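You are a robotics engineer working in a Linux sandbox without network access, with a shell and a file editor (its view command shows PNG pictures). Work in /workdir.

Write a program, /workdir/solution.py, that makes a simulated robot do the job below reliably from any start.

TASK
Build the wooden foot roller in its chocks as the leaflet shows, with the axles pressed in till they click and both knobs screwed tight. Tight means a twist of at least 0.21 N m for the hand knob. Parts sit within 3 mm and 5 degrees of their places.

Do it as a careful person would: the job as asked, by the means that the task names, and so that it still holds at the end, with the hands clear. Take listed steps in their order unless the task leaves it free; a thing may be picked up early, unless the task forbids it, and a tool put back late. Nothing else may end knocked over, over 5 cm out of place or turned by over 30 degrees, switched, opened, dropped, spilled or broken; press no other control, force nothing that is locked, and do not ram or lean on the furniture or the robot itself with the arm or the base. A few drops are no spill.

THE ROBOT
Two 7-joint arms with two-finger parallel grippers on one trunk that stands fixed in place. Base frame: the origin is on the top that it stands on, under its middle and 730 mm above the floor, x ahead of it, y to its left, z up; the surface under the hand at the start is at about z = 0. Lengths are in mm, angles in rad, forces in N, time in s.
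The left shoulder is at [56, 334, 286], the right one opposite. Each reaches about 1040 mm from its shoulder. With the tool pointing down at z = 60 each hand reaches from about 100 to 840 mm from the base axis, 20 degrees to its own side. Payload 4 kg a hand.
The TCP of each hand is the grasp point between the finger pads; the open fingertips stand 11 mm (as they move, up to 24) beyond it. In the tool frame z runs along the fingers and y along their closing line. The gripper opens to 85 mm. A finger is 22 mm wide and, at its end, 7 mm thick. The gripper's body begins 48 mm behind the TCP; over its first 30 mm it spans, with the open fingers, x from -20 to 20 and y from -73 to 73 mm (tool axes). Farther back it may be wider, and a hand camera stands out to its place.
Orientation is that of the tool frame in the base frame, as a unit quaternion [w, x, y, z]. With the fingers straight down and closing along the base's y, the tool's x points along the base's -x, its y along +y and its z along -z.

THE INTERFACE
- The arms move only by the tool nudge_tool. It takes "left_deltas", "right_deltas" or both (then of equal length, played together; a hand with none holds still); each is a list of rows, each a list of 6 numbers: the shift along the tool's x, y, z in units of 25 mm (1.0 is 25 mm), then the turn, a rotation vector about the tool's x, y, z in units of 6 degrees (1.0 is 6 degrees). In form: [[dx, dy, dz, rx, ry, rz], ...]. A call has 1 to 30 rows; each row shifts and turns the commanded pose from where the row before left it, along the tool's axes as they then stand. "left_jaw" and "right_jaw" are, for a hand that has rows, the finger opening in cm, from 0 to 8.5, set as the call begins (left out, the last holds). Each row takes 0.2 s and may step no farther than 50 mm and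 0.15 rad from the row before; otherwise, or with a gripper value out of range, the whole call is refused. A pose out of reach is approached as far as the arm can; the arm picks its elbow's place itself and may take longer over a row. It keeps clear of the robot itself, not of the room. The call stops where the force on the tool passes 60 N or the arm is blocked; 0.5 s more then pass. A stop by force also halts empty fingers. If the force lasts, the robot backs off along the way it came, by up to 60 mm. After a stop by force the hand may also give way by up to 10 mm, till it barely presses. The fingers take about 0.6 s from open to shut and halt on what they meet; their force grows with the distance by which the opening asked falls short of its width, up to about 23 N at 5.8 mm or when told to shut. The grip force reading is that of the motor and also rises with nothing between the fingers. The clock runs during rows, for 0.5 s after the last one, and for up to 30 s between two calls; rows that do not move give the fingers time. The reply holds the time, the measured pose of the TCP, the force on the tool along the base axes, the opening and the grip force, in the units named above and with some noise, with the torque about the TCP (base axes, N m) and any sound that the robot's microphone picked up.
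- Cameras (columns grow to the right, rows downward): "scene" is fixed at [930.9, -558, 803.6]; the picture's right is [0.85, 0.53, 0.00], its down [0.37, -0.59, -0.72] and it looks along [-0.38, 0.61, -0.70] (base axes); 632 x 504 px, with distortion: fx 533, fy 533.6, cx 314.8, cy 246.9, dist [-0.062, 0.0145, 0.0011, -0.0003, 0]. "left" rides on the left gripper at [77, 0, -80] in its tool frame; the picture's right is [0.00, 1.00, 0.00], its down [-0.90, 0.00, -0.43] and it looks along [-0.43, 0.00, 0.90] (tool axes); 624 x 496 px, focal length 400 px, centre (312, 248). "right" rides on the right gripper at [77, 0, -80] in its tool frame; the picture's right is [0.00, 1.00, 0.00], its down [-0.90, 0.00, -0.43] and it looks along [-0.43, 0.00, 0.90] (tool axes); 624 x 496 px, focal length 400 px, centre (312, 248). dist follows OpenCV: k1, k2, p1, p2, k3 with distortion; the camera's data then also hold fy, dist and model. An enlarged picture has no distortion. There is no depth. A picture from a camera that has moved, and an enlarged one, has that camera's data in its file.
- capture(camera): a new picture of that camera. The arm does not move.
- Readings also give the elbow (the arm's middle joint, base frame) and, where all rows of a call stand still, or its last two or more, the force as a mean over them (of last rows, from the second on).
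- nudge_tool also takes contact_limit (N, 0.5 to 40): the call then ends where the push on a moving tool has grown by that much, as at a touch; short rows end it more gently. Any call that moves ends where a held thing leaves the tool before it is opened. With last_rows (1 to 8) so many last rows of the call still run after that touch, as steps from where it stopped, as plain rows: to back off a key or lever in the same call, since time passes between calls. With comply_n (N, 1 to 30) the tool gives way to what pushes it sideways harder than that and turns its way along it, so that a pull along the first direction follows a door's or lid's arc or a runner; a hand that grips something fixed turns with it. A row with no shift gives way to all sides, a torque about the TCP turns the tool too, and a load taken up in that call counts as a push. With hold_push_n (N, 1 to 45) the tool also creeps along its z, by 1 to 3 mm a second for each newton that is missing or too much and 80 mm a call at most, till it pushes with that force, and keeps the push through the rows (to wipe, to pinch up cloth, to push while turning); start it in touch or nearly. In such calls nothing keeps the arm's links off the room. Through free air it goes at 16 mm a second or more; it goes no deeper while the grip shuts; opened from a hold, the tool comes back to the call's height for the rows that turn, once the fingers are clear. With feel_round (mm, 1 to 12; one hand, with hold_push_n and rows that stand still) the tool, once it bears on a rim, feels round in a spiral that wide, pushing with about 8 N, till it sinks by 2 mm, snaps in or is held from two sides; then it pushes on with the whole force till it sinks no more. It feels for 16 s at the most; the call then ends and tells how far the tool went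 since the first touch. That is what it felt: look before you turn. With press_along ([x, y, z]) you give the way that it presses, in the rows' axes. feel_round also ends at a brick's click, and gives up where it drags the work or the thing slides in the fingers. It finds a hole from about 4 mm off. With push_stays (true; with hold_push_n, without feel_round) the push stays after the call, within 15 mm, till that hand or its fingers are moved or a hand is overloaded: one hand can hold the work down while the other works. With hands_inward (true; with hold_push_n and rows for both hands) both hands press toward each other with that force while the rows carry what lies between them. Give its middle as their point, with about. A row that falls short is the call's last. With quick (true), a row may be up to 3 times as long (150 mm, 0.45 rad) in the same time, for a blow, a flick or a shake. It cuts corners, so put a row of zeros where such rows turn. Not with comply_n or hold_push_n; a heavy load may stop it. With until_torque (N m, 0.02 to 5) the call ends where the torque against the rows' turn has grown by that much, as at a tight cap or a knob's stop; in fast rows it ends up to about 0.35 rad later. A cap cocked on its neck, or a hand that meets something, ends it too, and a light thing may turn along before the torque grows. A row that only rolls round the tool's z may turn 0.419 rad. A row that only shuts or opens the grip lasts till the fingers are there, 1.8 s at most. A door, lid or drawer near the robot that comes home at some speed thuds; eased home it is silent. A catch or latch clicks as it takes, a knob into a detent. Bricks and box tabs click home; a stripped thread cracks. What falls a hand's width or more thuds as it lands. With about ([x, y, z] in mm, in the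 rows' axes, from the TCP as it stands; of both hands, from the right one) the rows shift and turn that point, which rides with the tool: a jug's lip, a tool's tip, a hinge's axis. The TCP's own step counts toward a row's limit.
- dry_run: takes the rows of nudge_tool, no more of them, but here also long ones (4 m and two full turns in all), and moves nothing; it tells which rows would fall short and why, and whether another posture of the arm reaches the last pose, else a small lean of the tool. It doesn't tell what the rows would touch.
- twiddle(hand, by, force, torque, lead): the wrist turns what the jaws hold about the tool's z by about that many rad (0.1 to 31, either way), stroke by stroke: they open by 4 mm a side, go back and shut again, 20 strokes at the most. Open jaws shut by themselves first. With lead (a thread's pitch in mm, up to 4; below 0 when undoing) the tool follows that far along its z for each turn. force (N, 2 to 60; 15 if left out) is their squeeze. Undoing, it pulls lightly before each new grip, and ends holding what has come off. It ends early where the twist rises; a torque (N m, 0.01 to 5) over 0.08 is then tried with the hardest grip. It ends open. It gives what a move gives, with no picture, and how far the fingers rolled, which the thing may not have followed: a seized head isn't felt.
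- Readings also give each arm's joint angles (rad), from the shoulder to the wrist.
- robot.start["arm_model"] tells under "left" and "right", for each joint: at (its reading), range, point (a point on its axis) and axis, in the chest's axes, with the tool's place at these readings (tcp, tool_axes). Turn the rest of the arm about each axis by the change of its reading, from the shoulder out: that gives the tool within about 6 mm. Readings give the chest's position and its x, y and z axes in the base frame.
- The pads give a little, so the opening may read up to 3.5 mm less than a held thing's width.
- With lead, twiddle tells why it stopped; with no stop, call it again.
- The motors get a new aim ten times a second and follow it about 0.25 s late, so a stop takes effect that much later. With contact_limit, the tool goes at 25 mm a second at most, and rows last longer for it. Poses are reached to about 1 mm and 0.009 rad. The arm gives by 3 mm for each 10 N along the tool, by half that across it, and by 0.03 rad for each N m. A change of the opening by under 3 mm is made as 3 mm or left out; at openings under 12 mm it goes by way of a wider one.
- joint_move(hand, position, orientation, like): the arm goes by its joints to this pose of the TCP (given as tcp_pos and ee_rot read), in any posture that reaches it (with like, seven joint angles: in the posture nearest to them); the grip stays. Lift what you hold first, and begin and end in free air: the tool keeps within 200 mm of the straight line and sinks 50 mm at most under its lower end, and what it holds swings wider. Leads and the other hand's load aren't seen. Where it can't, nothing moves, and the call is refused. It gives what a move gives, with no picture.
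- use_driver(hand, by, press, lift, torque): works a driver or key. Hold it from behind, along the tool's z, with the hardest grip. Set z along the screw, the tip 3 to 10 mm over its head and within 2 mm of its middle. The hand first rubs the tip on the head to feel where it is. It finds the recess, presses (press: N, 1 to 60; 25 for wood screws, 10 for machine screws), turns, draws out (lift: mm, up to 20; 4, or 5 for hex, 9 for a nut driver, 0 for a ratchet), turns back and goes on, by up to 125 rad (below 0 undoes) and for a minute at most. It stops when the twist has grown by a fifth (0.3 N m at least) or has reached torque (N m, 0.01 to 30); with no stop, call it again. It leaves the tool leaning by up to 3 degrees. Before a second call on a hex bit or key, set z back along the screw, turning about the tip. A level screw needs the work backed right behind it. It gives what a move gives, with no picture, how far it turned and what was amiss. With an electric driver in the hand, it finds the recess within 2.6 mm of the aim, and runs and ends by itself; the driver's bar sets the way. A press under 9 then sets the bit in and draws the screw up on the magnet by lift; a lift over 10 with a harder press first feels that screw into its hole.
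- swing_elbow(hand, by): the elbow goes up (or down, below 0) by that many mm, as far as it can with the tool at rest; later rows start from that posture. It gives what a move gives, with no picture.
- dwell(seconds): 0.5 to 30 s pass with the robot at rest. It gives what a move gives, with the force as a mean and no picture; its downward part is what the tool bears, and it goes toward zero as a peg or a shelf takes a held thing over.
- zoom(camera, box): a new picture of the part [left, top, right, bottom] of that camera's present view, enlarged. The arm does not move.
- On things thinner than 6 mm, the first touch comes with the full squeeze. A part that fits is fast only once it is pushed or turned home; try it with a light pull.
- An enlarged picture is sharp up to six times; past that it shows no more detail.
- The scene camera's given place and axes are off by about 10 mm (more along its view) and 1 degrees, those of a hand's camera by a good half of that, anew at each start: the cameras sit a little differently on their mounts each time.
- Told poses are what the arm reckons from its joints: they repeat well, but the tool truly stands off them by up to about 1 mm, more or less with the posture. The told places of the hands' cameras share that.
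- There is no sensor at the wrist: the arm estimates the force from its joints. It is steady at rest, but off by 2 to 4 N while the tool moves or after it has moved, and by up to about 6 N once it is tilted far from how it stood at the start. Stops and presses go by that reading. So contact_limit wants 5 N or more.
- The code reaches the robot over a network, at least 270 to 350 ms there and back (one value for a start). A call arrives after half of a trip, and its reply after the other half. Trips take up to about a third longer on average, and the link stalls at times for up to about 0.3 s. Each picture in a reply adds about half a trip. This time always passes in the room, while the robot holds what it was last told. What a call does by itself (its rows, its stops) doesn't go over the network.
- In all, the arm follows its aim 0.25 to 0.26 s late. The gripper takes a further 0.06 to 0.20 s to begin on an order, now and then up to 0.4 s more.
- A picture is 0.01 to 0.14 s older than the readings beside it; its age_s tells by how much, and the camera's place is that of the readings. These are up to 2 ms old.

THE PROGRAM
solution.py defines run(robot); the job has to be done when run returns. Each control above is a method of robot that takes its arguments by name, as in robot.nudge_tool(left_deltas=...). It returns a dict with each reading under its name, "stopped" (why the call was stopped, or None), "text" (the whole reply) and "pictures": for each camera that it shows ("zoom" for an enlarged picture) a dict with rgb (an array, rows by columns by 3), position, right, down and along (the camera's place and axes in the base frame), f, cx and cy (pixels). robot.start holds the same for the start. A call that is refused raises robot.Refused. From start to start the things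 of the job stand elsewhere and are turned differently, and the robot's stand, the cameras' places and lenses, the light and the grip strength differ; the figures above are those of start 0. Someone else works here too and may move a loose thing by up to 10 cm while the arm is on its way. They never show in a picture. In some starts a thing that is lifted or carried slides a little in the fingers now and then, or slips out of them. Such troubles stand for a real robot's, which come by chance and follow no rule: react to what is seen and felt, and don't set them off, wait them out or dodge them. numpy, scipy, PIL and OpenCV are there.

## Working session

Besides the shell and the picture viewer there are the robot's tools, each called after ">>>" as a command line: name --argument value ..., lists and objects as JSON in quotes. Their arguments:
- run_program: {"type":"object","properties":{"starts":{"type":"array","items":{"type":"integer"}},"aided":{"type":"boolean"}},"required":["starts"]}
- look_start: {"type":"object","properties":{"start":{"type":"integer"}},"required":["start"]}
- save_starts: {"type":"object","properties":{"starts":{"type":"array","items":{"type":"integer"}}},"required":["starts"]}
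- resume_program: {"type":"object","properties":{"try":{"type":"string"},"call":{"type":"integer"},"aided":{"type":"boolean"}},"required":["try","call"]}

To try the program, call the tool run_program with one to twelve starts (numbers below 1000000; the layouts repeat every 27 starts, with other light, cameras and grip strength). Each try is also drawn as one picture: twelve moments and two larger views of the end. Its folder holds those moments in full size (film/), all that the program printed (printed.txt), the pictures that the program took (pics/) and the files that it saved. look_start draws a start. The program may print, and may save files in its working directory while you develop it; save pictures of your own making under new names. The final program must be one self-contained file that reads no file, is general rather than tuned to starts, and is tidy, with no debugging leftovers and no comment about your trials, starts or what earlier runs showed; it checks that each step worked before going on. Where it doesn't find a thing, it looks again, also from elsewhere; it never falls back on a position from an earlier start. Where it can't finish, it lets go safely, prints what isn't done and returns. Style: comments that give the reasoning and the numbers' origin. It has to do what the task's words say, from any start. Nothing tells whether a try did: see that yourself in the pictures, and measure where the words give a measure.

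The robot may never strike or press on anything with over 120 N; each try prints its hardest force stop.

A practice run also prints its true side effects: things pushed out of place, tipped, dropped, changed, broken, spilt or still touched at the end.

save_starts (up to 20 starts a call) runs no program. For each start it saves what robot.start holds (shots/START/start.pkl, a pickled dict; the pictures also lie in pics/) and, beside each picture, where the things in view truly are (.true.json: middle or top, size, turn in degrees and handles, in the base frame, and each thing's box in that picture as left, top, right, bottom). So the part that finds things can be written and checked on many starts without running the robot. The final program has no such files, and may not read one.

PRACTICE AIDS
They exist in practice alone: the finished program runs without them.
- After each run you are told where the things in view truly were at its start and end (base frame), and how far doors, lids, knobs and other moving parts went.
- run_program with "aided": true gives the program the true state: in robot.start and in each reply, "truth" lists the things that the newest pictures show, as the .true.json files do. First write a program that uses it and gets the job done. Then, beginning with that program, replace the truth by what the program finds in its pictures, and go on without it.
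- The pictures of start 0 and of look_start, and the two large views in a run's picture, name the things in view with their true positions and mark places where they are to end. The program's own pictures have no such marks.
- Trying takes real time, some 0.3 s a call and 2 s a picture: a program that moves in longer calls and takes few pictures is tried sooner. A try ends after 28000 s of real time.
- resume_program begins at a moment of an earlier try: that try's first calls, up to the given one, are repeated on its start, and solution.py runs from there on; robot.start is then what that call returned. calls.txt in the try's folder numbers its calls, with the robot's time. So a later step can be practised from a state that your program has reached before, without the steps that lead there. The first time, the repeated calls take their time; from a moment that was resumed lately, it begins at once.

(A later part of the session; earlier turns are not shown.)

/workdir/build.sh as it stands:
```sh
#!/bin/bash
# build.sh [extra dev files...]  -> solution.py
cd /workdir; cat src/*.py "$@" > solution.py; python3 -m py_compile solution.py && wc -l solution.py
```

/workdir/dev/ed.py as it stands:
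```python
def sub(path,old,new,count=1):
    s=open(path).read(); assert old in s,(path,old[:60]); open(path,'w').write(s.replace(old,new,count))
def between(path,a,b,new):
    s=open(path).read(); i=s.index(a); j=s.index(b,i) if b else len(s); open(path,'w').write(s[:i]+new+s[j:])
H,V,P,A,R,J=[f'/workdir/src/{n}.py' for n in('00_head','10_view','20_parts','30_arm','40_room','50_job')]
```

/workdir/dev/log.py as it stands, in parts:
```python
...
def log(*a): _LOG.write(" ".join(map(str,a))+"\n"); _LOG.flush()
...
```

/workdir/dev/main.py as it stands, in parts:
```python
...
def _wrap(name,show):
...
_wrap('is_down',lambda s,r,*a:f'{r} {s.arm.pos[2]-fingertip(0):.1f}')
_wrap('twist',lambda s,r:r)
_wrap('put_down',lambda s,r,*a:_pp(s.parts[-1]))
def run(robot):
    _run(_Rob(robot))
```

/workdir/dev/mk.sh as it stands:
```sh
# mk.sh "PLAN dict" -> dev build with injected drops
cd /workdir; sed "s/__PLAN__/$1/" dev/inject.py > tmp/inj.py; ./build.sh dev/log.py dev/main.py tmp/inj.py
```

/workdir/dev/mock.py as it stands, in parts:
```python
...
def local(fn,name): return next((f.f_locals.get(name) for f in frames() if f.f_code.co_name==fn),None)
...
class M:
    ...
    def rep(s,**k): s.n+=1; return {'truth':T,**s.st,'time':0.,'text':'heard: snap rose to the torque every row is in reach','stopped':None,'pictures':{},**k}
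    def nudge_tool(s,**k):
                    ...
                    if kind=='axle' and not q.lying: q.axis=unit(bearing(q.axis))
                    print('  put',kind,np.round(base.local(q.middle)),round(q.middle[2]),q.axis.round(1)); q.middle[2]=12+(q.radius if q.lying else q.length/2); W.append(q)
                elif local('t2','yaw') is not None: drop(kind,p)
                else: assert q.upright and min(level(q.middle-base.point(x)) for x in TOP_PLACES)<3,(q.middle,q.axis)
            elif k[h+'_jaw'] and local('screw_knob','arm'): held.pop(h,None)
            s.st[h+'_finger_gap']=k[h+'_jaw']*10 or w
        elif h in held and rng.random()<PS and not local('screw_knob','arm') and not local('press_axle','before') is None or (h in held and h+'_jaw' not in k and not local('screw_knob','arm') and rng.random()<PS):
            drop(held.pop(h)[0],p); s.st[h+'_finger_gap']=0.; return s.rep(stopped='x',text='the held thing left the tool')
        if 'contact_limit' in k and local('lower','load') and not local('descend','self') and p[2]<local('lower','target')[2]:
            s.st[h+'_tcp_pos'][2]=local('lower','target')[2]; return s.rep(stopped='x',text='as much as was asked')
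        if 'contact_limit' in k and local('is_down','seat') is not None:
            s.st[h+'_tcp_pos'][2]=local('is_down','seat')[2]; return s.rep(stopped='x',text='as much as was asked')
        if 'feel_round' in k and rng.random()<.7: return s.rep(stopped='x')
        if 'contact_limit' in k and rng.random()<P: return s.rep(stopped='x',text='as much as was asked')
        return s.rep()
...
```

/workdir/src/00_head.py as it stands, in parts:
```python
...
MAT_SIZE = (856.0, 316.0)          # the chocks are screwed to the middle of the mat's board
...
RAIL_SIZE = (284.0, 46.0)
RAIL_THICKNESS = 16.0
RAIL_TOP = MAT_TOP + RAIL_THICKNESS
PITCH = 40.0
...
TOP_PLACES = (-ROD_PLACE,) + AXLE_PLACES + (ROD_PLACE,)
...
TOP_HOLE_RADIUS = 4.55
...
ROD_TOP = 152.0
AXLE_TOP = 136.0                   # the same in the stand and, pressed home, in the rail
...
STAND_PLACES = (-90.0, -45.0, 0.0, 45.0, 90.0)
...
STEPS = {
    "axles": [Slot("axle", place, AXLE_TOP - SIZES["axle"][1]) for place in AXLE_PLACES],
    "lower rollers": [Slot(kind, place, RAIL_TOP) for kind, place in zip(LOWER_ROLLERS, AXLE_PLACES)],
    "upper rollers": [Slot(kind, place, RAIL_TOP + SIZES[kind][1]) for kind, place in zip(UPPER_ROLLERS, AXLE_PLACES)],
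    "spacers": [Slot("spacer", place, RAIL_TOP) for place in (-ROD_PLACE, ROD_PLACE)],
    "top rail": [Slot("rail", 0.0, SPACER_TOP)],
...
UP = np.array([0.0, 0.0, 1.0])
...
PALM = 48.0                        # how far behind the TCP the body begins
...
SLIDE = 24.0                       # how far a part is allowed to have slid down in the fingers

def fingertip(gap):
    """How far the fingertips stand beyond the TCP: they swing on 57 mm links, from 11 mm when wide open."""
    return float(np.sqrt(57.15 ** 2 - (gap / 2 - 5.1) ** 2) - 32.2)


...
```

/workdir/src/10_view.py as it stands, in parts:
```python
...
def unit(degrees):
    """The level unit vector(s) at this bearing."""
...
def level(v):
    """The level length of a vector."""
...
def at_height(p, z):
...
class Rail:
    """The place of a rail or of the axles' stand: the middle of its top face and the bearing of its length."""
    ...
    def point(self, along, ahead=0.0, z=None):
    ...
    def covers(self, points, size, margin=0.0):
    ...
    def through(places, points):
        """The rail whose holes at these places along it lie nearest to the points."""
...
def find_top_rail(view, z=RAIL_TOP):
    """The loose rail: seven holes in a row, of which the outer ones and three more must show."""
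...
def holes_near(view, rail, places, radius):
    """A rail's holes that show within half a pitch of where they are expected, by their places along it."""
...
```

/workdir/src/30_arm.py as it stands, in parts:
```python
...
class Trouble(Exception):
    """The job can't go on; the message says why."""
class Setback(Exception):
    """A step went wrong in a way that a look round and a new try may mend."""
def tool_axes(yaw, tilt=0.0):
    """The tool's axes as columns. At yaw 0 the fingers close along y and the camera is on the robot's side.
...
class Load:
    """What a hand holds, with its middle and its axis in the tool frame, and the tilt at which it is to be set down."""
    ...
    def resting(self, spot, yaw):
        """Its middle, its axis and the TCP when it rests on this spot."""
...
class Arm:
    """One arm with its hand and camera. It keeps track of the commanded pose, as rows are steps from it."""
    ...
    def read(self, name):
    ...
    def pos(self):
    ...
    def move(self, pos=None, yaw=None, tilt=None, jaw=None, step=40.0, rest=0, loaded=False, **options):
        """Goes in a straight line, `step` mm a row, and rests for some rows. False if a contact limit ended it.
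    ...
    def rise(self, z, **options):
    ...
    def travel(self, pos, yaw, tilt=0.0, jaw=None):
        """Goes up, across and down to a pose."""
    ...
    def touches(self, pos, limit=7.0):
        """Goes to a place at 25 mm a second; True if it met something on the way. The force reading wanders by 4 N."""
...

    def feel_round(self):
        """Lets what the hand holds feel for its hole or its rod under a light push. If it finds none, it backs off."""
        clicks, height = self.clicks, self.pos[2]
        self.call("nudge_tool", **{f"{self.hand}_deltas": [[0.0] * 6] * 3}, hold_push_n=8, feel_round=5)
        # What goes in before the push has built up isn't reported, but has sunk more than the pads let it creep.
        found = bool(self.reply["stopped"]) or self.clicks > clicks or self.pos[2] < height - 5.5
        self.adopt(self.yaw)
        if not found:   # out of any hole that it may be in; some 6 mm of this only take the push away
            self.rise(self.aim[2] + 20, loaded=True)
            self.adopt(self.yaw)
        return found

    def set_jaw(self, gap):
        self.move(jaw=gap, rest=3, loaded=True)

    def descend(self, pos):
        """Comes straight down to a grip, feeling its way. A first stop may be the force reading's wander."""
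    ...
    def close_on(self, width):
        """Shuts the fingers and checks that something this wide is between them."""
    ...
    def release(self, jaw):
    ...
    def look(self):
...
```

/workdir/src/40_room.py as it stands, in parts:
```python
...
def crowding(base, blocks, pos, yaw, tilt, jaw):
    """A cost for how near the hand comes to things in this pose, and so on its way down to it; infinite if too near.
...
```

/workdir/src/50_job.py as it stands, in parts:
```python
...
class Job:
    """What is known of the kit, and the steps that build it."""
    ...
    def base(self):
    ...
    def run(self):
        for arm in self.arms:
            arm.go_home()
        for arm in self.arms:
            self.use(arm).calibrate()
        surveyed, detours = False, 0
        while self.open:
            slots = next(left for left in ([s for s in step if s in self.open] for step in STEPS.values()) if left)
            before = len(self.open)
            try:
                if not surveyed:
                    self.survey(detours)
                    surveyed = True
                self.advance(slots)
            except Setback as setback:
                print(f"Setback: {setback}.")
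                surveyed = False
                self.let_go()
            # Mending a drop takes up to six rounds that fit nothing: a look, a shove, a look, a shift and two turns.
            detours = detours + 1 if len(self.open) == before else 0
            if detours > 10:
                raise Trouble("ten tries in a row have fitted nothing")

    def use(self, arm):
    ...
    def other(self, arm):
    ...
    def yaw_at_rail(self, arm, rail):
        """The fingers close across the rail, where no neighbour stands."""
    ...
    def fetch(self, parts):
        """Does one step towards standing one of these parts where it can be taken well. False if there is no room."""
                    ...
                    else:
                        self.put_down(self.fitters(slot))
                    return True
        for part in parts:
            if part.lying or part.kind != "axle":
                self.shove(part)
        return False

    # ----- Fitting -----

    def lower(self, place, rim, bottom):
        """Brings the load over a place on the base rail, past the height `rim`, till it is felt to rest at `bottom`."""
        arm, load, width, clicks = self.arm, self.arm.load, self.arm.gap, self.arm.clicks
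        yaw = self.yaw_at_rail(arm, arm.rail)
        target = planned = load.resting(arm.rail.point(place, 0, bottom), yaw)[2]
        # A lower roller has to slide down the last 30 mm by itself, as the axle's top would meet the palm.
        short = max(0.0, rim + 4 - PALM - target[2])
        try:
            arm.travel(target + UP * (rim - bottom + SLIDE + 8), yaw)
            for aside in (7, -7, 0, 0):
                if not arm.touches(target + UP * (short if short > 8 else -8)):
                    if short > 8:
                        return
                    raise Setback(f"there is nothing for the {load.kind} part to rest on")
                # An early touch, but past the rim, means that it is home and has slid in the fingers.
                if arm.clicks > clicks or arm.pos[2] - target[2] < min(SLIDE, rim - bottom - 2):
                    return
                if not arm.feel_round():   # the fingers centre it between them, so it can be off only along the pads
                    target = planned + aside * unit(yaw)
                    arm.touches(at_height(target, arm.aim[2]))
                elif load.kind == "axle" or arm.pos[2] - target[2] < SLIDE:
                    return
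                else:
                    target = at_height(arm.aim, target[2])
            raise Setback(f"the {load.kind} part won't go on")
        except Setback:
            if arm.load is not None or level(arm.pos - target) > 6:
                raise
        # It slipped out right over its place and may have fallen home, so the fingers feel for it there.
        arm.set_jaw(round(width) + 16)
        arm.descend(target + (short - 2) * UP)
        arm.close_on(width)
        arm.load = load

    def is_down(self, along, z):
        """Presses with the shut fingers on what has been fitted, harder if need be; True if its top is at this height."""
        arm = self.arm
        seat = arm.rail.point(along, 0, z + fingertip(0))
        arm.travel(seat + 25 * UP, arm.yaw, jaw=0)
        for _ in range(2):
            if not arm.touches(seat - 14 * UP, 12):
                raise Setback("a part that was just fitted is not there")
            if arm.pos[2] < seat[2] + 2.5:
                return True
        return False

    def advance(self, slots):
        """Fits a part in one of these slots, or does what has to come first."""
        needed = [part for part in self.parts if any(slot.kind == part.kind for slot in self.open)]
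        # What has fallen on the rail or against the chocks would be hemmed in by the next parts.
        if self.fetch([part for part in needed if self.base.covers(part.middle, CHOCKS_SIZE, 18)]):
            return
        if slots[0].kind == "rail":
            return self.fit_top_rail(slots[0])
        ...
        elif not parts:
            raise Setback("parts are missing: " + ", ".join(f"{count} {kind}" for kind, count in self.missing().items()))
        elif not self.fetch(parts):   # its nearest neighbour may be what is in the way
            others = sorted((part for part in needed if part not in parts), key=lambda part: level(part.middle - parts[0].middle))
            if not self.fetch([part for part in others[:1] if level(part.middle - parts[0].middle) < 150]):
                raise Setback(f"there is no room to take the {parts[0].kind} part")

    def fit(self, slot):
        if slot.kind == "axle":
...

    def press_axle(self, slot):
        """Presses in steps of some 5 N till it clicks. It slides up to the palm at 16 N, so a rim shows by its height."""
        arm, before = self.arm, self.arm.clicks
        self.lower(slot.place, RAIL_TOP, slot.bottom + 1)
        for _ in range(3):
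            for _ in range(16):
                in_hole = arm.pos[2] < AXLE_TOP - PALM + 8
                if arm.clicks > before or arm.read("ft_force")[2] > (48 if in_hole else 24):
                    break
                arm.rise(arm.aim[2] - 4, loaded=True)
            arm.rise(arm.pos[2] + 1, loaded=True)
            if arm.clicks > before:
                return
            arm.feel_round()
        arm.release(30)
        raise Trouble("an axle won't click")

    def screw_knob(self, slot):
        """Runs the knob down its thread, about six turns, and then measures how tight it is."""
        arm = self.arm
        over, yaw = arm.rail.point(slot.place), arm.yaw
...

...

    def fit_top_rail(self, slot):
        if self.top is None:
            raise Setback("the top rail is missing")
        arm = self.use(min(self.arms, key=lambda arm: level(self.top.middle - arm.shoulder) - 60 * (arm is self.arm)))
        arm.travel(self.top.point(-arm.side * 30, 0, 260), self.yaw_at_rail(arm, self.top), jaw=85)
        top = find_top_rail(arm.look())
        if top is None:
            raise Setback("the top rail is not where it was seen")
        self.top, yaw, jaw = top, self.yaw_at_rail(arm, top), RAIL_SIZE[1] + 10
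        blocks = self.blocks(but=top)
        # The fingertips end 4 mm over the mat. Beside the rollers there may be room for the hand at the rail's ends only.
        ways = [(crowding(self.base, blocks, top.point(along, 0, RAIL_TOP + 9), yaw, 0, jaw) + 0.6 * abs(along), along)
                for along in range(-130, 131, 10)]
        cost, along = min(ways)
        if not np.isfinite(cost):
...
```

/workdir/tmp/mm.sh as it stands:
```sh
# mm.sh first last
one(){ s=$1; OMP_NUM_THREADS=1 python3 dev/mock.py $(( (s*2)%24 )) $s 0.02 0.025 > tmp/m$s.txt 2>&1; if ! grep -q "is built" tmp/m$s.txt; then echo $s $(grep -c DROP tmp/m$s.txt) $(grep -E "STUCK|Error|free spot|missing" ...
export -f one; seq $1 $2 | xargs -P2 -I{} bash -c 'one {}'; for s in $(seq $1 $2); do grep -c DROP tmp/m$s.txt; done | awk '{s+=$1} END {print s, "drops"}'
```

```bash
cd /workdir && PYTHONPATH=dev python3 - <<'E'
from ed import *
between(A,'    def feel_round(','    def set_jaw(','')
sub(H,'''

def fingertip(''','''
# A bore finds its rod from 1 mm off. If it misses, it is tapped on at these offsets along and across the pads: a
# hexagonal net of 1.5 mm, nearest first, and longer along the pads, where the fingers don't centre a part.
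TAPS = sorted(((1.5 * i + 0.75 * (j % 2), 1.3 * j) for i in range(-6, 7) for j in range(-3, 4)),
              key=lambda tap: np.hypot(tap[0] / 2, tap[1]))[:45]


def fingertip(''')
between(J,'    def lower(','    def is_down(','''    def lower(self, place, rim, bottom):
        """Brings the load over a place on the base rail, past the height `rim`, till it is felt to rest at `bottom`."""
        arm, load, width = self.arm, self.arm.load, self.arm.gap
        yaw = self.yaw_at_rail(arm, arm.rail)
        target = load.resting(arm.rail.point(place, 0, bottom), yaw)[2]
        # A lower roller has to slide down the last 30 mm by itself, as the axle's top would meet the palm.
        short = max(0.0, rim + 4 - PALM - target[2])
        try:
            arm.travel(target + UP * (rim - bottom + SLIDE + 8), yaw)
            return self.tap_home(target, rim - bottom, short if short > 8 else -8)
        except Setback:
            if arm.load is not None or level(arm.pos - target) > 6:
                raise
        # It slipped out right over its place and may have fallen home, so the fingers feel for it there.
        arm.set_jaw(round(width) + 16)
        arm.descend(target + (short - 2) * UP)
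        arm.close_on(width)
        arm.load = load

    def tap_home(self, target, depth, end):
        """Taps till the load goes in by its depth, going no lower than `end` over the TCP's target.

        Sliding it about would tilt it in the fingers. The highest touch tells how far it has slid down in them.
        """
        arm, clicks, margin = self.arm, self.arm.clicks, min(SLIDE, depth / 2)
        highest, lowest, best = depth, np.inf, None
        for along, across in TAPS:
            spot = best if highest - lowest > max(depth - margin, lowest - depth + margin) else target + along * unit(arm.yaw) + across * unit(arm.yaw + 90)
            arm.move(at_height(spot, arm.aim[2]))
            touched = arm.touches(spot + end * UP)
            for _ in range(3):   # it may bind on the way, and goes on from where the stop has eased the hand to
                if touched and SLIDE < arm.pos[2] - target[2] < depth - 5:
                    touched = arm.touches(at_height(arm.aim, target[2] + end), 12)
            if not touched and end < 0:
                raise Setback(f"there is nothing for the {arm.load.kind} part to rest on")
            height = arm.pos[2] - target[2]
            if not touched or arm.clicks > clicks or height < highest - depth + margin:
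                return
            highest = max(highest, height)
            if height < lowest:
                lowest, best = height, spot
            arm.rise(target[2] + highest + min(depth, 11) + 3)
        raise Setback(f"the {arm.load.kind} part won't go on")

''')
sub(J,'''            spot = best if highest - lowest > max(depth - margin, lowest - depth + margin) else target + along * unit(arm.yaw) + across * unit(arm.yaw + 90)
''','''            spot = target + along * unit(arm.yaw) + across * unit(arm.yaw + 90)
            if lowest < highest - depth + margin:   # so an earlier tap was in after all
                spot = best
''')
between(J,'    def press_axle(','    def screw_knob(','''    def press_axle(self, slot):
        """Presses in steps of some 7 N, with the palm once the pads slip, till it clicks.

        It clicks only if it stands straight. It can lean only along the pads, so the hand tries other places that way.
        """
        arm, before = self.arm, self.arm.clicks
        self.lower(slot.place, RAIL_TOP, slot.bottom + 1)
        over = arm.aim
        for aside in (0, 2.5, -2.5, 5, -5):
            arm.move(at_height(over + aside * unit(arm.yaw), arm.aim[2]), loaded=True)
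            while arm.clicks == before and arm.read("ft_force")[2] < 44:
                arm.rise(arm.aim[2] - 4, loaded=True)
                if arm.pos[2] < AXLE_TOP - PALM - 4:
                    raise Setback("an axle has toppled in the fingers")
            arm.rise(arm.pos[2] + 1, loaded=True)
            if arm.clicks > before:
                return
        raise Setback("an axle won't click")

''')
sub('dev/mock.py',"local('lower','load') and not local('descend','self') and p[2]<local('lower','target')[2]:\n            s.st[h+'_tcp_pos'][2]=local('lower','target')[2];","local('tap_home','arm') and p[2]<local('lower','target')[2]+(D:=local('tap_home','depth')*(rng.random()<10*P)):\n            s.st[h+'_tcp_pos'][2]=local('lower','target')[2]+D;")
sub('dev/mock.py',"        if 'feel_round' in k and rng.random()<.7: return s.rep(stopped='x')\n","")
sub('dev/main.py',"_wrap('twist'","""_th=Job.tap_home
def _t2(self,target,depth,end):
    arm=self.arm; t=arm.touches; H=[]; kind=arm.load.kind
    def t3(*a):
        r=t(*a); H.append(f'{arm.pos[2]-target[2]:.0f}'+'~'*(not r)); return r
    arm.touches=t3
    try: return _th(self,target,depth,end)
    finally: del arm.touches; log('## taps',kind,*H,(arm.pos-target).round(1)[:2])
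Job.tap_home=_t2
_wrap('twist'""")
E
./build.sh dev/log.py dev/main.py && python3 dev/mock.py 9 0 0 0 | tail -3; bash tmp/mm.sh 1 6
```

```text
1773 solution.py
The foot roller is built.
396 calls /tmp/tmpovke9p7i
2 5 STUCK axle [-69. -40.] [-0. 1. 0.] near [('axle', [57.0, -60.0])] open 17
3 2 STUCK axle [ 47. -41.] [0. 1. 0.] near [] open 16
5 9 STUCK axle [-35. -41.] [0. 1. 0.] near [('studded', [35.0, 64.0])] open 16
27 drops
```

```bash
cd /workdir && PYTHONPATH=dev python3 - <<'E'
from ed import *
between(J,'    def fit_top_rail(','\n\ndef run(robot)','''    def fit_top_rail(self, slot):
        if abs(self.grip_top_rail()) > 20:   # too far from its middle to lift it: it is drawn clear and taken anew
            return self.draw_top_rail()
        arm = self.arm
        arm.load = Load("rail", (self.top.middle - UP * RAIL_THICKNESS / 2 - arm.pos) @ tool_axes(arm.yaw), -UP)
        arm.rise(arm.aim[2] + 25, step=8)
        self.lower(slot.place, ROD_TOP, slot.bottom)
        arm.release(RAIL_SIZE[1] + 20)
        # It is pressed down between the axles: at its middle and, if it hangs on a rod, at both ends too.
        if not any(self.is_down(along, slot.bottom + RAIL_THICKNESS) and abs(along) < PITCH for along in (20, 100, -100, -20)):
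            raise Trouble("the top rail won't go down")
        self.top = Rail(self.base.point(0, 0, slot.bottom + RAIL_THICKNESS), self.base.angle)
        self.open.remove(slot)
''')
sub(J,'''    # ----- Fitting -----
''','''    def grip_top_rail(self):
        """Closes a hand on the top rail as near its middle as there is room, and tells how far from there that is."""
        if self.top is None:
            raise Setback("the top rail is missing")
        arm = self.use(min(self.arms, key=lambda arm: level(self.top.middle - arm.shoulder) - 60 * (arm is self.arm)))
        arm.travel(self.top.point(-arm.side * 30, 0, 260), self.yaw_at_rail(arm, self.top), jaw=85)
        top = find_top_rail(arm.look())
        if top is None:
            raise Setback("the top rail is not where it was seen")
        self.top, yaw, jaw = top, self.yaw_at_rail(arm, top), RAIL_SIZE[1] + 10
        blocks = self.blocks(but=top)
        # The fingertips end 4 mm over the mat. Beside the rollers there may be room for the hand at the rail's ends only.
        ways = [(crowding(self.base, blocks, top.point(along, 0, RAIL_TOP + 9), yaw, 0, jaw) + 0.6 * abs(along), along)
                for along in range(-130, 131, 10)]
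        cost, along = min(ways)
        if not np.isfinite(cost):
            raise Setback("there is no room to take the top rail")
        arm.travel(top.point(along, 0, 170), yaw, jaw=jaw)
        arm.descend(top.point(along, 0, RAIL_TOP + 9))
        holes = holes_near(arm.look(), top, TOP_PLACES, TOP_HOLE_RADIUS)
        if len(holes) < 2 or level(Rail.through(list(holes), list(holes.values())).point(along) - top.point(along)) > 4:
            raise Setback("the top rail is not where it was seen")
        self.top = Rail.through(list(holes), list(holes.values()))
        arm.close_on(RAIL_SIZE[1])
        return along

    def draw_top_rail(self):
        """Draws the gripped top rail 25 mm farther from the base rail, and lets go of it."""
        away = 25 * np.sign(self.base.local(self.top.middle)[1]) * unit(self.base.angle - 90)
        self.arm.move(self.arm.aim + away, step=5, loaded=True)
        self.top = Rail(self.top.middle + away, self.top.angle)
        self.arm.set_jaw(RAIL_SIZE[1] + 10)

    def make_room(self, part, others):
        """Moves the top rail if it lies beside a hemmed-in part and has room on the mat, else the part's nearest neighbour."""
        if (STEPS["top rail"][0] in self.open and self.top and self.top.covers(part.middle, RAIL_SIZE, 45)
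                and self.base.covers(self.top.middle, MAT_SIZE, -40)):
            self.grip_top_rail()
            self.draw_top_rail()
            raise Setback(f"the top rail had to be drawn clear of the {part.kind} part")
        others = sorted(others, key=lambda other: level(other.middle - part.middle))
        if not self.fetch([other for other in others[:1] if level(other.middle - part.middle) < 150]):
            raise Setback(f"there is no room to take the {part.kind} part")

    # ----- Fitting -----
''')
between(J,'        elif not self.fetch(parts):','    def fit(self','''        elif not self.fetch(parts):
            self.make_room(parts[0], [part for part in needed if part not in parts])

''')
E
./build.sh dev/log.py dev/main.py && python3 dev/mock.py 9 0 0 0 | tail -3; bash tmp/mm.sh 1 12
```

```text
1791 solution.py
The foot roller is built.
396 calls /tmp/tmp37rj_lvb
2 5 STUCK axle [-69. -40.] [-0. 1. 0.] near [('axle', [57.0, -60.0])] open 17
5 9 STUCK axle [ 67. -49.] [-0.2 1. 0. ] near [] open 16
64 drops
```

```bash
cd /workdir && grep -v '^  put\|^  take' tmp/m5.txt | uniq | tail -22 | cut -c1-170;  grep -v '^  put\|^  take' tmp/m2.txt | uniq | tail -8 | cut -c1-170
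```

```text
  handed [[-0.0, 0.0, 15.0], [-0.0, 0.0, -1.0]]
  DROP axle [-75. -83.] 32 [0. 1. 0.]
Setback: the fingers shut to 0 mm where 8 were expected.
  STUCK axle [-35. -41.] [0. 1. 0.] near [('studded', [-45.0, 71.0]), ('axle', [-75.0, -83.0])] open 17
  handed [[-0.0, 0.0, 15.0], [-0.0, 0.0, -1.0]]
  DROP axle [  2. -60.] 32 [0. 1. 0.]
Setback: the fingers shut to 0 mm where 8 were expected.
  STUCK axle [-35. -41.] [0. 1. 0.] near [('studded', [-45.0, 71.0]), ('axle', [2.0, -60.0])] open 17
  STUCK axle [-35. -41.] [0. 1. 0.] near [('studded', [-45.0, 71.0])] open 17
  handed [[0.0, 0.0, 15.0], [0.0, -0.0, -1.0]]
  STUCK axle [-35. -41.] [0. 1. 0.] near [('studded', [-45.0, 71.0])] open 16
Setback: the top rail had to be drawn clear of the axle part.
  shove 105 -10 -12
Setback: the axle part had to be pushed clear.
  handed [[0.0, 0.0, 15.0], [0.0, -0.0, -1.0]]
  DROP axle [ 67. -49.] 16 [ 0.2 -1.   0. ]
Setback: a part slipped out of the left hand.
  STUCK axle [ 67. -49.] [-0.2  1.   0. ] near [] open 16
Setback: the top rail had to be drawn clear of the axle part.
Setback: there is no room to take the axle part.
Not finished, as ten tries in a row have fitted nothing. Not done: axles, lower rollers, upper rollers, spacers, top rail, knobs.
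1720 calls /tmp/tmpl8ahl2cu
  STUCK axle [-69. -40.] [-0.  1.  0.] near [('axle', [57.0, -60.0])] open 17
  shove 45 -10 -24
Setback: the axle part had to be pushed clear.
  handed [[-0.0, 0.0, 15.0], [0.0, -0.0, -1.0]]
  DROP axle [101. -10.] 32 [-0.1  1.   0. ]
Setback: the fingers shut to 0 mm where 8 were expected.
Not finished, as ten tries in a row have fitted nothing. Not done: axles, lower rollers, upper rollers, spacers, top rail, knobs.
700 calls /tmp/tmpaw8mzpvd
```

```bash
cd /workdir && PYTHONPATH=dev python3 - <<'E'
from ed import *
sub(J,'''            # Mending a drop takes up to six rounds that fit nothing: a look, a shove, a look, a shift and two turns.
            detours = detours + 1 if len(self.open) == before else 0
            if detours > 10:
                raise Trouble("ten tries in a row have fitted nothing")''','''            # Mending one drop may take six rounds that fit nothing: to make room, to shove, to shift and to turn a part.
            detours = detours + 1 if len(self.open) == before else 0
            if detours >= 15:
                raise Trouble("fifteen tries in a row have fitted nothing")''')
E
cat > dev/resume.py <<'E'

# ---- development only: go on from a resumed moment
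import glob
def _cal(self):
    for f in sorted(glob.glob('/workdir/runs/__RUN__/v*.pkl')):
        d=pickle.load(open(f,'rb'))
        if d['hand']==self.hand and d['rail']: self.fix=d['fix']; self.rail=Rail(*d['rail']); return
Arm.calibrate=_cal
_ji=Job.__init__
def _j(self,robot):
    _ji(self,robot); self.open=[s for k,v in list(STEPS.items())[__DONE__:] for s in v]; self.emptied=set(STAND_PLACES)
Job.__init__=_j
E
cat > dev/mkr.sh <<'E'
# mkr.sh RUN steps_done "PLAN" [seed] [extra files] -> dev build that resumes
cd /workdir; sed "s/__PLAN__/$3/; s/default_rng(int(/default_rng(${4:-0}+int(/" dev/inject.py > tmp/inj.py; sed "s/__RUN__/$1/; s/__DONE__/$2/" dev/resume.py > tmp/res.py; ./build.sh dev/log.py dev/main.py tmp/inj.py tmp/res.py "${@:5}"
E
bash dev/mkr.sh 020_start65 4 "{'rail':[1,2,3,4]}" 0; grep -n ' 874.1 ' runs/020_start65/calls.txt;  grep -n ' 933.9 \| 936.1 ' runs/020_start65/calls.txt
```

```text
1828 solution.py
436:436 874.1 s nudge_tool
455:455 933.9 s nudge_tool
456:456 936.1 s nudge_tool
```

>>> resume_program --try "020_start65" --call 456 --aided true

```text
start 65: the program ran to its end; ended at 1578 s after 169 calls; force stops 0; side effects: none; picture: runs/022_start65/film.png
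truly, at the start (base frame, mm): ribbed roller middle [594.0, -185.0, 35.0], turned -168.0 degrees; studded roller middle [465.0, 399.0, 35.0], turned 18.0 degrees; waisted roller middle [613.0, 233.0, 35.0], turned -94.0 degrees; studded roller middle [329.0, -240.0, 15.0], turned -93.0 degrees; ribbed roller middle [627.0, 293.0, 35.0], turned 132.0 degrees; studded roller middle [489.0, -170.0, 35.0], turned 31.0 degrees; ribbed roller middle [666.0, -280.0, 35.0], turned 20.0 degrees; waisted roller middle [492.0, -276.0, 35.0], turned -119.0 degrees; ribbed roller middle [633.0, 376.0, 35.0], turned 22.0 degrees; studded roller middle [545.0, 375.0, 35.0], turned 14.0 degrees; spacer middle [633.0, -95.0, 59.0], turned 90.0 degrees; spacer middle [633.0, 145.0, 59.0], turned 90.0 degrees; side rail with holes middle [423.0, 25.0, 20.0], turned 90.0 degrees; axle middle [438.0, -365.0, 76.0], turned 90.0 degrees; axle middle [438.0, -320.0, 76.0], turned 90.0 degrees; axle middle [438.0, -275.0, 76.0], turned 90.0 degrees
truly, at the end (base frame, mm): ribbed roller middle [534.0, -15.0, 97.0], turned -162.0 degrees; studded roller middle [534.0, 65.0, 51.0], turned 9.0 degrees; waisted roller middle [534.0, 25.0, 97.0], turned -91.0 degrees; studded roller middle [533.0, -55.0, 97.0], turned -91.0 degrees; ribbed roller middle [534.0, 64.0, 97.0], turned 128.0 degrees; studded roller middle [534.0, -15.0, 51.0], turned 89.0 degrees; ribbed roller middle [533.0, -55.0, 51.0], turned 16.0 degrees; waisted roller middle [533.0, 24.0, 51.0], turned -43.0 degrees; ribbed roller middle [533.0, 105.0, 51.0], turned 52.0 degrees; studded roller middle [533.0, 105.0, 97.0], turned 12.0 degrees; spacer middle [532.0, -97.0, 75.0], turned 68.0 degrees; spacer middle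 [533.0, 147.0, 75.0], turned 89.0 degrees; side rail with holes middle [533.0, 26.0, 130.0], turned 90.0 degrees; hand knob middle [533.0, -97.0, 150.0], turned 91.0 degrees; hand knob middle [534.0, 147.0, 150.0], turned 161.0 degrees; small yellow t-shirt middle [243.0, -379.0, 28.0], its own corners (two of the hem, then the upper outer ends) [[306.0, -397.0, 2.0], [277.0, -310.0, 2.0], [247.0, -283.0, 1.0], [287.0, -461.0, 1.0]], the middle of its top edge [143.0, -358.0, 2.0], 20% lying open
Setback: the hand met something on its way down to a part.
The foot roller is built.
```

```bash
cd /workdir; bash dev/ev.sh 022_start65; grep -n -B8 'met something' runs/022_start65/log.txt | cut -c1-170; tail -42 solution.py | head -26
```

```text
26:survey 2  missing {}
34:PRINT Setback: the hand met something on its way down to a part.
61:survey 2  missing {}
75:STATE INJECT rail f=1.03 [('studde', [-80, -1], 97, 180)]
85:is_down True 137.3
91:sight knob[482.3, 321.2, 24.0]
99:take True left yaw 90 tilt 0 turn 0 along -1.0 ends False cost 25 load [ 0.2 -0.  16.3]
115:taps knob 7 8 7 7 -0 [-1.2  0.4]
132:twist 0.4366666666666667
137:is_down True 161.3
143:sight knob[471.1, 269.0, 24.0]
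151:take True left yaw 100 tilt 0 turn 0 along -1.0 ends False cost 32 load [ 0.1 -0.  16. ]
155:taps knob 0 [-0.3  0.3]
178:twist 0.4566666666666666
183:is_down True 161.5
186:PRINT The foot roller is built.
26-## survey ['knob[481.9, 324.7, 24.0]', 'knob[470.6, 271.8, 24.0]'] stand (array([ 436.6, -275.8,   36. ]), np.float64(89.86283484333805)) top (array([422.5,  24.9,  28
27-980.4 l travel<grip_top_rail<fit_top_rail  {'left_jaw': 8.5} -> [422.1, -5.7, 261.4] y89.8 F[-1.0, 0.6, -0.2] gap 85.3 
28-   PIC v011 grip_top_rail off [ 0.44 -0.78  0.12]
29-982.5 l travel<grip_top_rail<fit_top_rail  {'left_jaw': 5.6} -> [424.0, 24.1, 206.5] y89.8 F[-1.6, 0.4, -0.4] gap 55.9 
30-983.8 l travel<grip_top_rail<fit_top_rail   -> [422.9, 24.1, 170.8] y89.8 F[-2.1, 0.2, 0.1] gap 55.9 
31-984.8 l descend<grip_top_rail<fit_top_rail   -> [423.0, 24.0, 170.9] y89.9 F[-2.1, 0.2, 0.2] gap 55.9 
32-991.0 l touches<descend<grip_top_rail  {'contact_limit': 7.0} -> [423.8, 24.2, 47.9] y89.8 F[1.3, 0.5, 0.7] gap 56.4 ['stopped in row 27 (left hand): TOUCH']
33-992.5 l touches<descend<grip_top_rail  {'contact_limit': 7.0} -> [424.1, 24.4, 47.9] y89.8 F[0.0, 0.9, 2.7] gap 56.4 ['stopped in row 3 (left hand): TOUCH']
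34:PRINT Setback: the hand met something on its way down to a part.
Job.tap_home=_t2
_wrap('twist',lambda s,r:r)
_wrap('put_down',lambda s,r,*a:_pp(s.parts[-1]))
def run(robot):
    _run(_Rob(robot))

# ---- development only: drops on purpose. PLAN: kind -> list of (nth carry of that kind, phase)
_PLAN={'rail':[1,2,3,4]}
_lower=Job.lower; _cnt=collections.Counter(); _rng=[None]
def _state(j,tag):
    j.robot.capture(camera='scene'); T=j.robot.truth or []
    log('STATE',tag,[(t['name'][:6],np.round(j.base.local(t['centre'])).astype(int).tolist(),round(t['centre'][2]),t['tilt']) for t in T if t['tilt']>5 or (t['name']=='axle' and 0)])
def _l2(self,place,rim,bottom):
    arm=self.arm; k=arm.load.kind; k='roller' if k in('ribbed','studded','waisted') else k; _cnt[k]+=1
    if _rng[0] is None: _rng[0]=np.random.default_rng(0+int(abs(self.robot.start['right_tcp_pos'][1])*10))
    rng=_rng[0]
    if _cnt[k] not in _PLAN.get(k,()): return _lower(self,place,rim,bottom)
    f=rng.uniform(-.1,1.2); travel=arm.travel
    def t2(pos,yaw,*a,**kw):
        del arm.travel
        arm.rise(arm.travel_height())
        if f>=1:
            travel(pos,yaw); arm.move(jaw=arm.gap+14,rest=3,loaded=True)
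        else:
            to=at_height(pos,arm.aim[2]); p=arm.aim+max(f,0)*(to-arm.aim); arm.move(p,arm.yaw+max(f,0)*(yaw-arm.yaw)); d=level(to-p)
            arm.move(p+min(60,d)*(to-p)/d*(f>0),jaw=arm.gap+14,step=40,rest=3,loaded=True)
```

```bash
cd /workdir && grep -o 'top (array.*' runs/022_start65/log.txt | cut -c1-90; sed -i 's/f=rng.uniform(-.1,1.2);/f=rng.uniform(-.1,1.2 if k!="rail" else .9);/' dev/inject.py; time bash dev/mkr.sh 020_start65 4 "{'rail':[1,2,3,4]}" 1
```

```text
top (array([422.5,  24.9,  28. ]), np.float64(89.80116344312299)) missing {}
top (array([411.3,  83.2,  28. ]), np.float64(89.76546632253174)) missing {}
1828 solution.py
real	0m0.101s
user	0m0.070s
sys	0m0.022s
```

>>> resume_program --try "020_start65" --call 456 --aided true

```text
start 65: the program ran to its end; ended at 1663 s after 436 calls; force stops 0; side effects: none; picture: runs/023_start65/film.png
truly, at the start (base frame, mm): ribbed roller middle [594.0, -185.0, 35.0], turned -168.0 degrees; studded roller middle [465.0, 399.0, 35.0], turned 18.0 degrees; waisted roller middle [613.0, 233.0, 35.0], turned -94.0 degrees; studded roller middle [329.0, -240.0, 15.0], turned -93.0 degrees; ribbed roller middle [627.0, 293.0, 35.0], turned 132.0 degrees; studded roller middle [489.0, -170.0, 35.0], turned 31.0 degrees; ribbed roller middle [666.0, -280.0, 35.0], turned 20.0 degrees; waisted roller middle [492.0, -276.0, 35.0], turned -119.0 degrees; ribbed roller middle [633.0, 376.0, 35.0], turned 22.0 degrees; studded roller middle [545.0, 375.0, 35.0], turned 14.0 degrees; spacer middle [633.0, -95.0, 59.0], turned 90.0 degrees; spacer middle [633.0, 145.0, 59.0], turned 90.0 degrees; side rail with holes middle [423.0, 25.0, 20.0], turned 90.0 degrees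; axle middle [438.0, -365.0, 76.0], turned 90.0 degrees; axle middle [438.0, -320.0, 76.0], turned 90.0 degrees; axle middle [438.0, -275.0, 76.0], turned 90.0 degrees
truly, at the end (base frame, mm): ribbed roller middle [533.0, -15.0, 97.0], turned -162.0 degrees; studded roller middle [534.0, 65.0, 51.0], turned 8.0 degrees; waisted roller middle [534.0, 25.0, 97.0], turned -91.0 degrees; studded roller middle [534.0, -55.0, 97.0], turned -87.0 degrees; ribbed roller middle [533.0, 64.0, 97.0], turned 127.0 degrees; studded roller middle [533.0, -15.0, 51.0], turned 90.0 degrees; ribbed roller middle [534.0, -55.0, 51.0], turned 17.0 degrees; waisted roller middle [533.0, 24.0, 51.0], turned -43.0 degrees; ribbed roller middle [533.0, 105.0, 51.0], turned 52.0 degrees; studded roller middle [534.0, 105.0, 97.0], turned 12.0 degrees; spacer middle [533.0, -96.0, 75.0], turned 68.0 degrees; spacer middle [533.0, 147.0, 75.0], turned 89.0 degrees; side rail with holes middle [488.0, 37.0, 29.0], turned 88.0 degrees; axle middle [533.0, -55.0, 76.0], turned 90.0 degrees; axle middle [533.0, -15.0, 76.0], turned 85.0 degrees; axle middle [533.0, 25.0, 76.0], turned 90.0 degrees
Setback: the hand met something on its way down to a part.
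Setback: the fingers shut to 8 mm where 46 were expected.
Setback: the top rail is not where it was seen.
Setback: the top rail is not where it was seen.
Setback: the top rail is not where it was seen.
Setback: the top rail is not where it was seen.
Setback: the top rail is not where it was seen.
Setback: the top rail is not where it was seen.
Setback: the top rail is not where it was seen.
Setback: the top rail is not where it was seen.
Setback: the top rail is not where it was seen.
Setback: the top rail is not where it was seen.
Setback: the top rail is not where it was seen.
Setback: the top rail is not where it was seen.
Setback: the top rail is not where it was seen.
Not finished, as fifteen tries in a row have fitted nothing. Not done: top rail, knobs.
```

```bash
cd /workdir; bash dev/ev.sh 023_start65 | head -20; grep -o 'top (array.*\|top None' runs/023_start65/log.txt | cut -c1-90
```

```text
26:survey 2  missing {}
34:PRINT Setback: the hand met something on its way down to a part.
61:survey 2  missing {}
75:STATE INJECT rail f=0.54 [('studde', [-80, 0], 97, 180), ('side r', [12, -46], 29, 158)]
81:PRINT Setback: the fingers shut to 8 mm where 46 were expected.
107:survey 2  missing {}
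110:PRINT Setback: the top rail is not where it was seen.
136:survey 2  missing {}
139:PRINT Setback: the top rail is not where it was seen.
165:survey 2  missing {}
168:PRINT Setback: the top rail is not where it was seen.
194:survey 2  missing {}
197:PRINT Setback: the top rail is not where it was seen.
223:survey 2  missing {}
226:PRINT Setback: the top rail is not where it was seen.
252:survey 2  missing {}
255:PRINT Setback: the top rail is not where it was seen.
281:survey 2  missing {}
284:PRINT Setback: the top rail is not where it was seen.
310:survey 2  missing {}
top (array([422.6,  24. ,  28. ]), np.float64(89.78443824233928)) missing {}
top (array([411.2,  83.2,  28. ]), np.float64(89.78416729568752)) missing {}
top (array([486.8,  37.3,  28. ]), np.float64(87.96269508433707)) missing {}
top (array([487.4,  37.6,  28. ]), np.float64(87.99057060502484)) missing {}
top (array([487.5,  37.4,  28. ]), np.float64(87.96748033248778)) missing {}
top (array([487.1,  37.5,  28. ]), np.float64(87.90996264740019)) missing {}
top (array([486.1,  39. ,  28. ]), np.float64(87.97856301710962)) missing {}
top (array([487.4,  37.3,  28. ]), np.float64(88.00567977224566)) missing {}
top (array([487.6,  37.3,  28. ]), np.float64(87.9565130985275)) missing {}
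top (array([486.8,  37.1,  28. ]), np.float64(87.95841323029657)) missing {}
top (array([486.8,  37.4,  28. ]), np.float64(88.03783185570735)) missing {}
top (array([487.3,  37.8,  28. ]), np.float64(87.98960392534305)) missing {}
top (array([487.5,  37.3,  28. ]), np.float64(88.04759760839556)) missing {}
top (array([487. ,  37.3,  28. ]), np.float64(87.93209505878762)) missing {}
top (array([486.8,  37.4,  28. ]), np.float64(88.01551188442711)) missing {}
```

```bash
cd /workdir && sed -n 108,110p runs/023_start65/log.txt | cut -c1-150; p=$(sed -n 109p runs/023_start65/log.txt | awk '{print $2}'); python3 tools_m.py tmp/o.png 2 1 runs/023_start65/$p.png $(ls runs/023_start65/film/* | tail -1)
```

```text
1119.6 l travel<grip_top_rail<fit_top_rail  {'left_jaw': 8.5} -> [486.2, 7.2, 259.7] y88.1 F[1.0, -0.6, -0.7] gap 84.8 
   PIC v034 grip_top_rail off [ 0.88 -0.6   0.15]
PRINT Setback: the top rail is not where it was seen.
```

View /workdir/tmp/o.png

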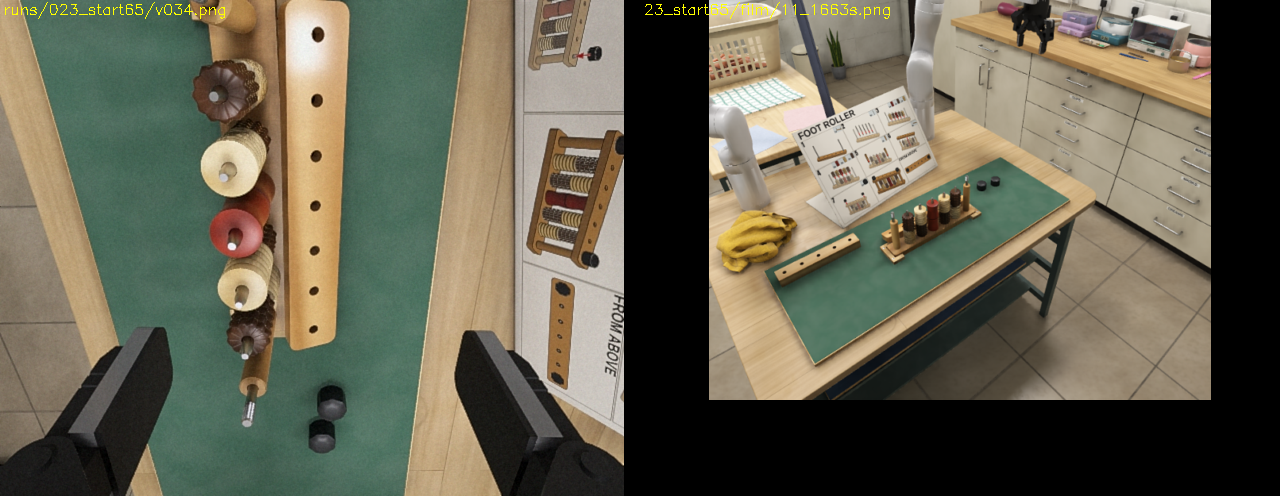

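```bash
cd /workdir; ./build.sh dev/log.py dev/main.py && python3 dev/mock.py 14 0 0.01 0 | tail -2
```

```text
1791 solution.py
The foot roller is built.
385 calls /tmp/tmp65q94gx9
```

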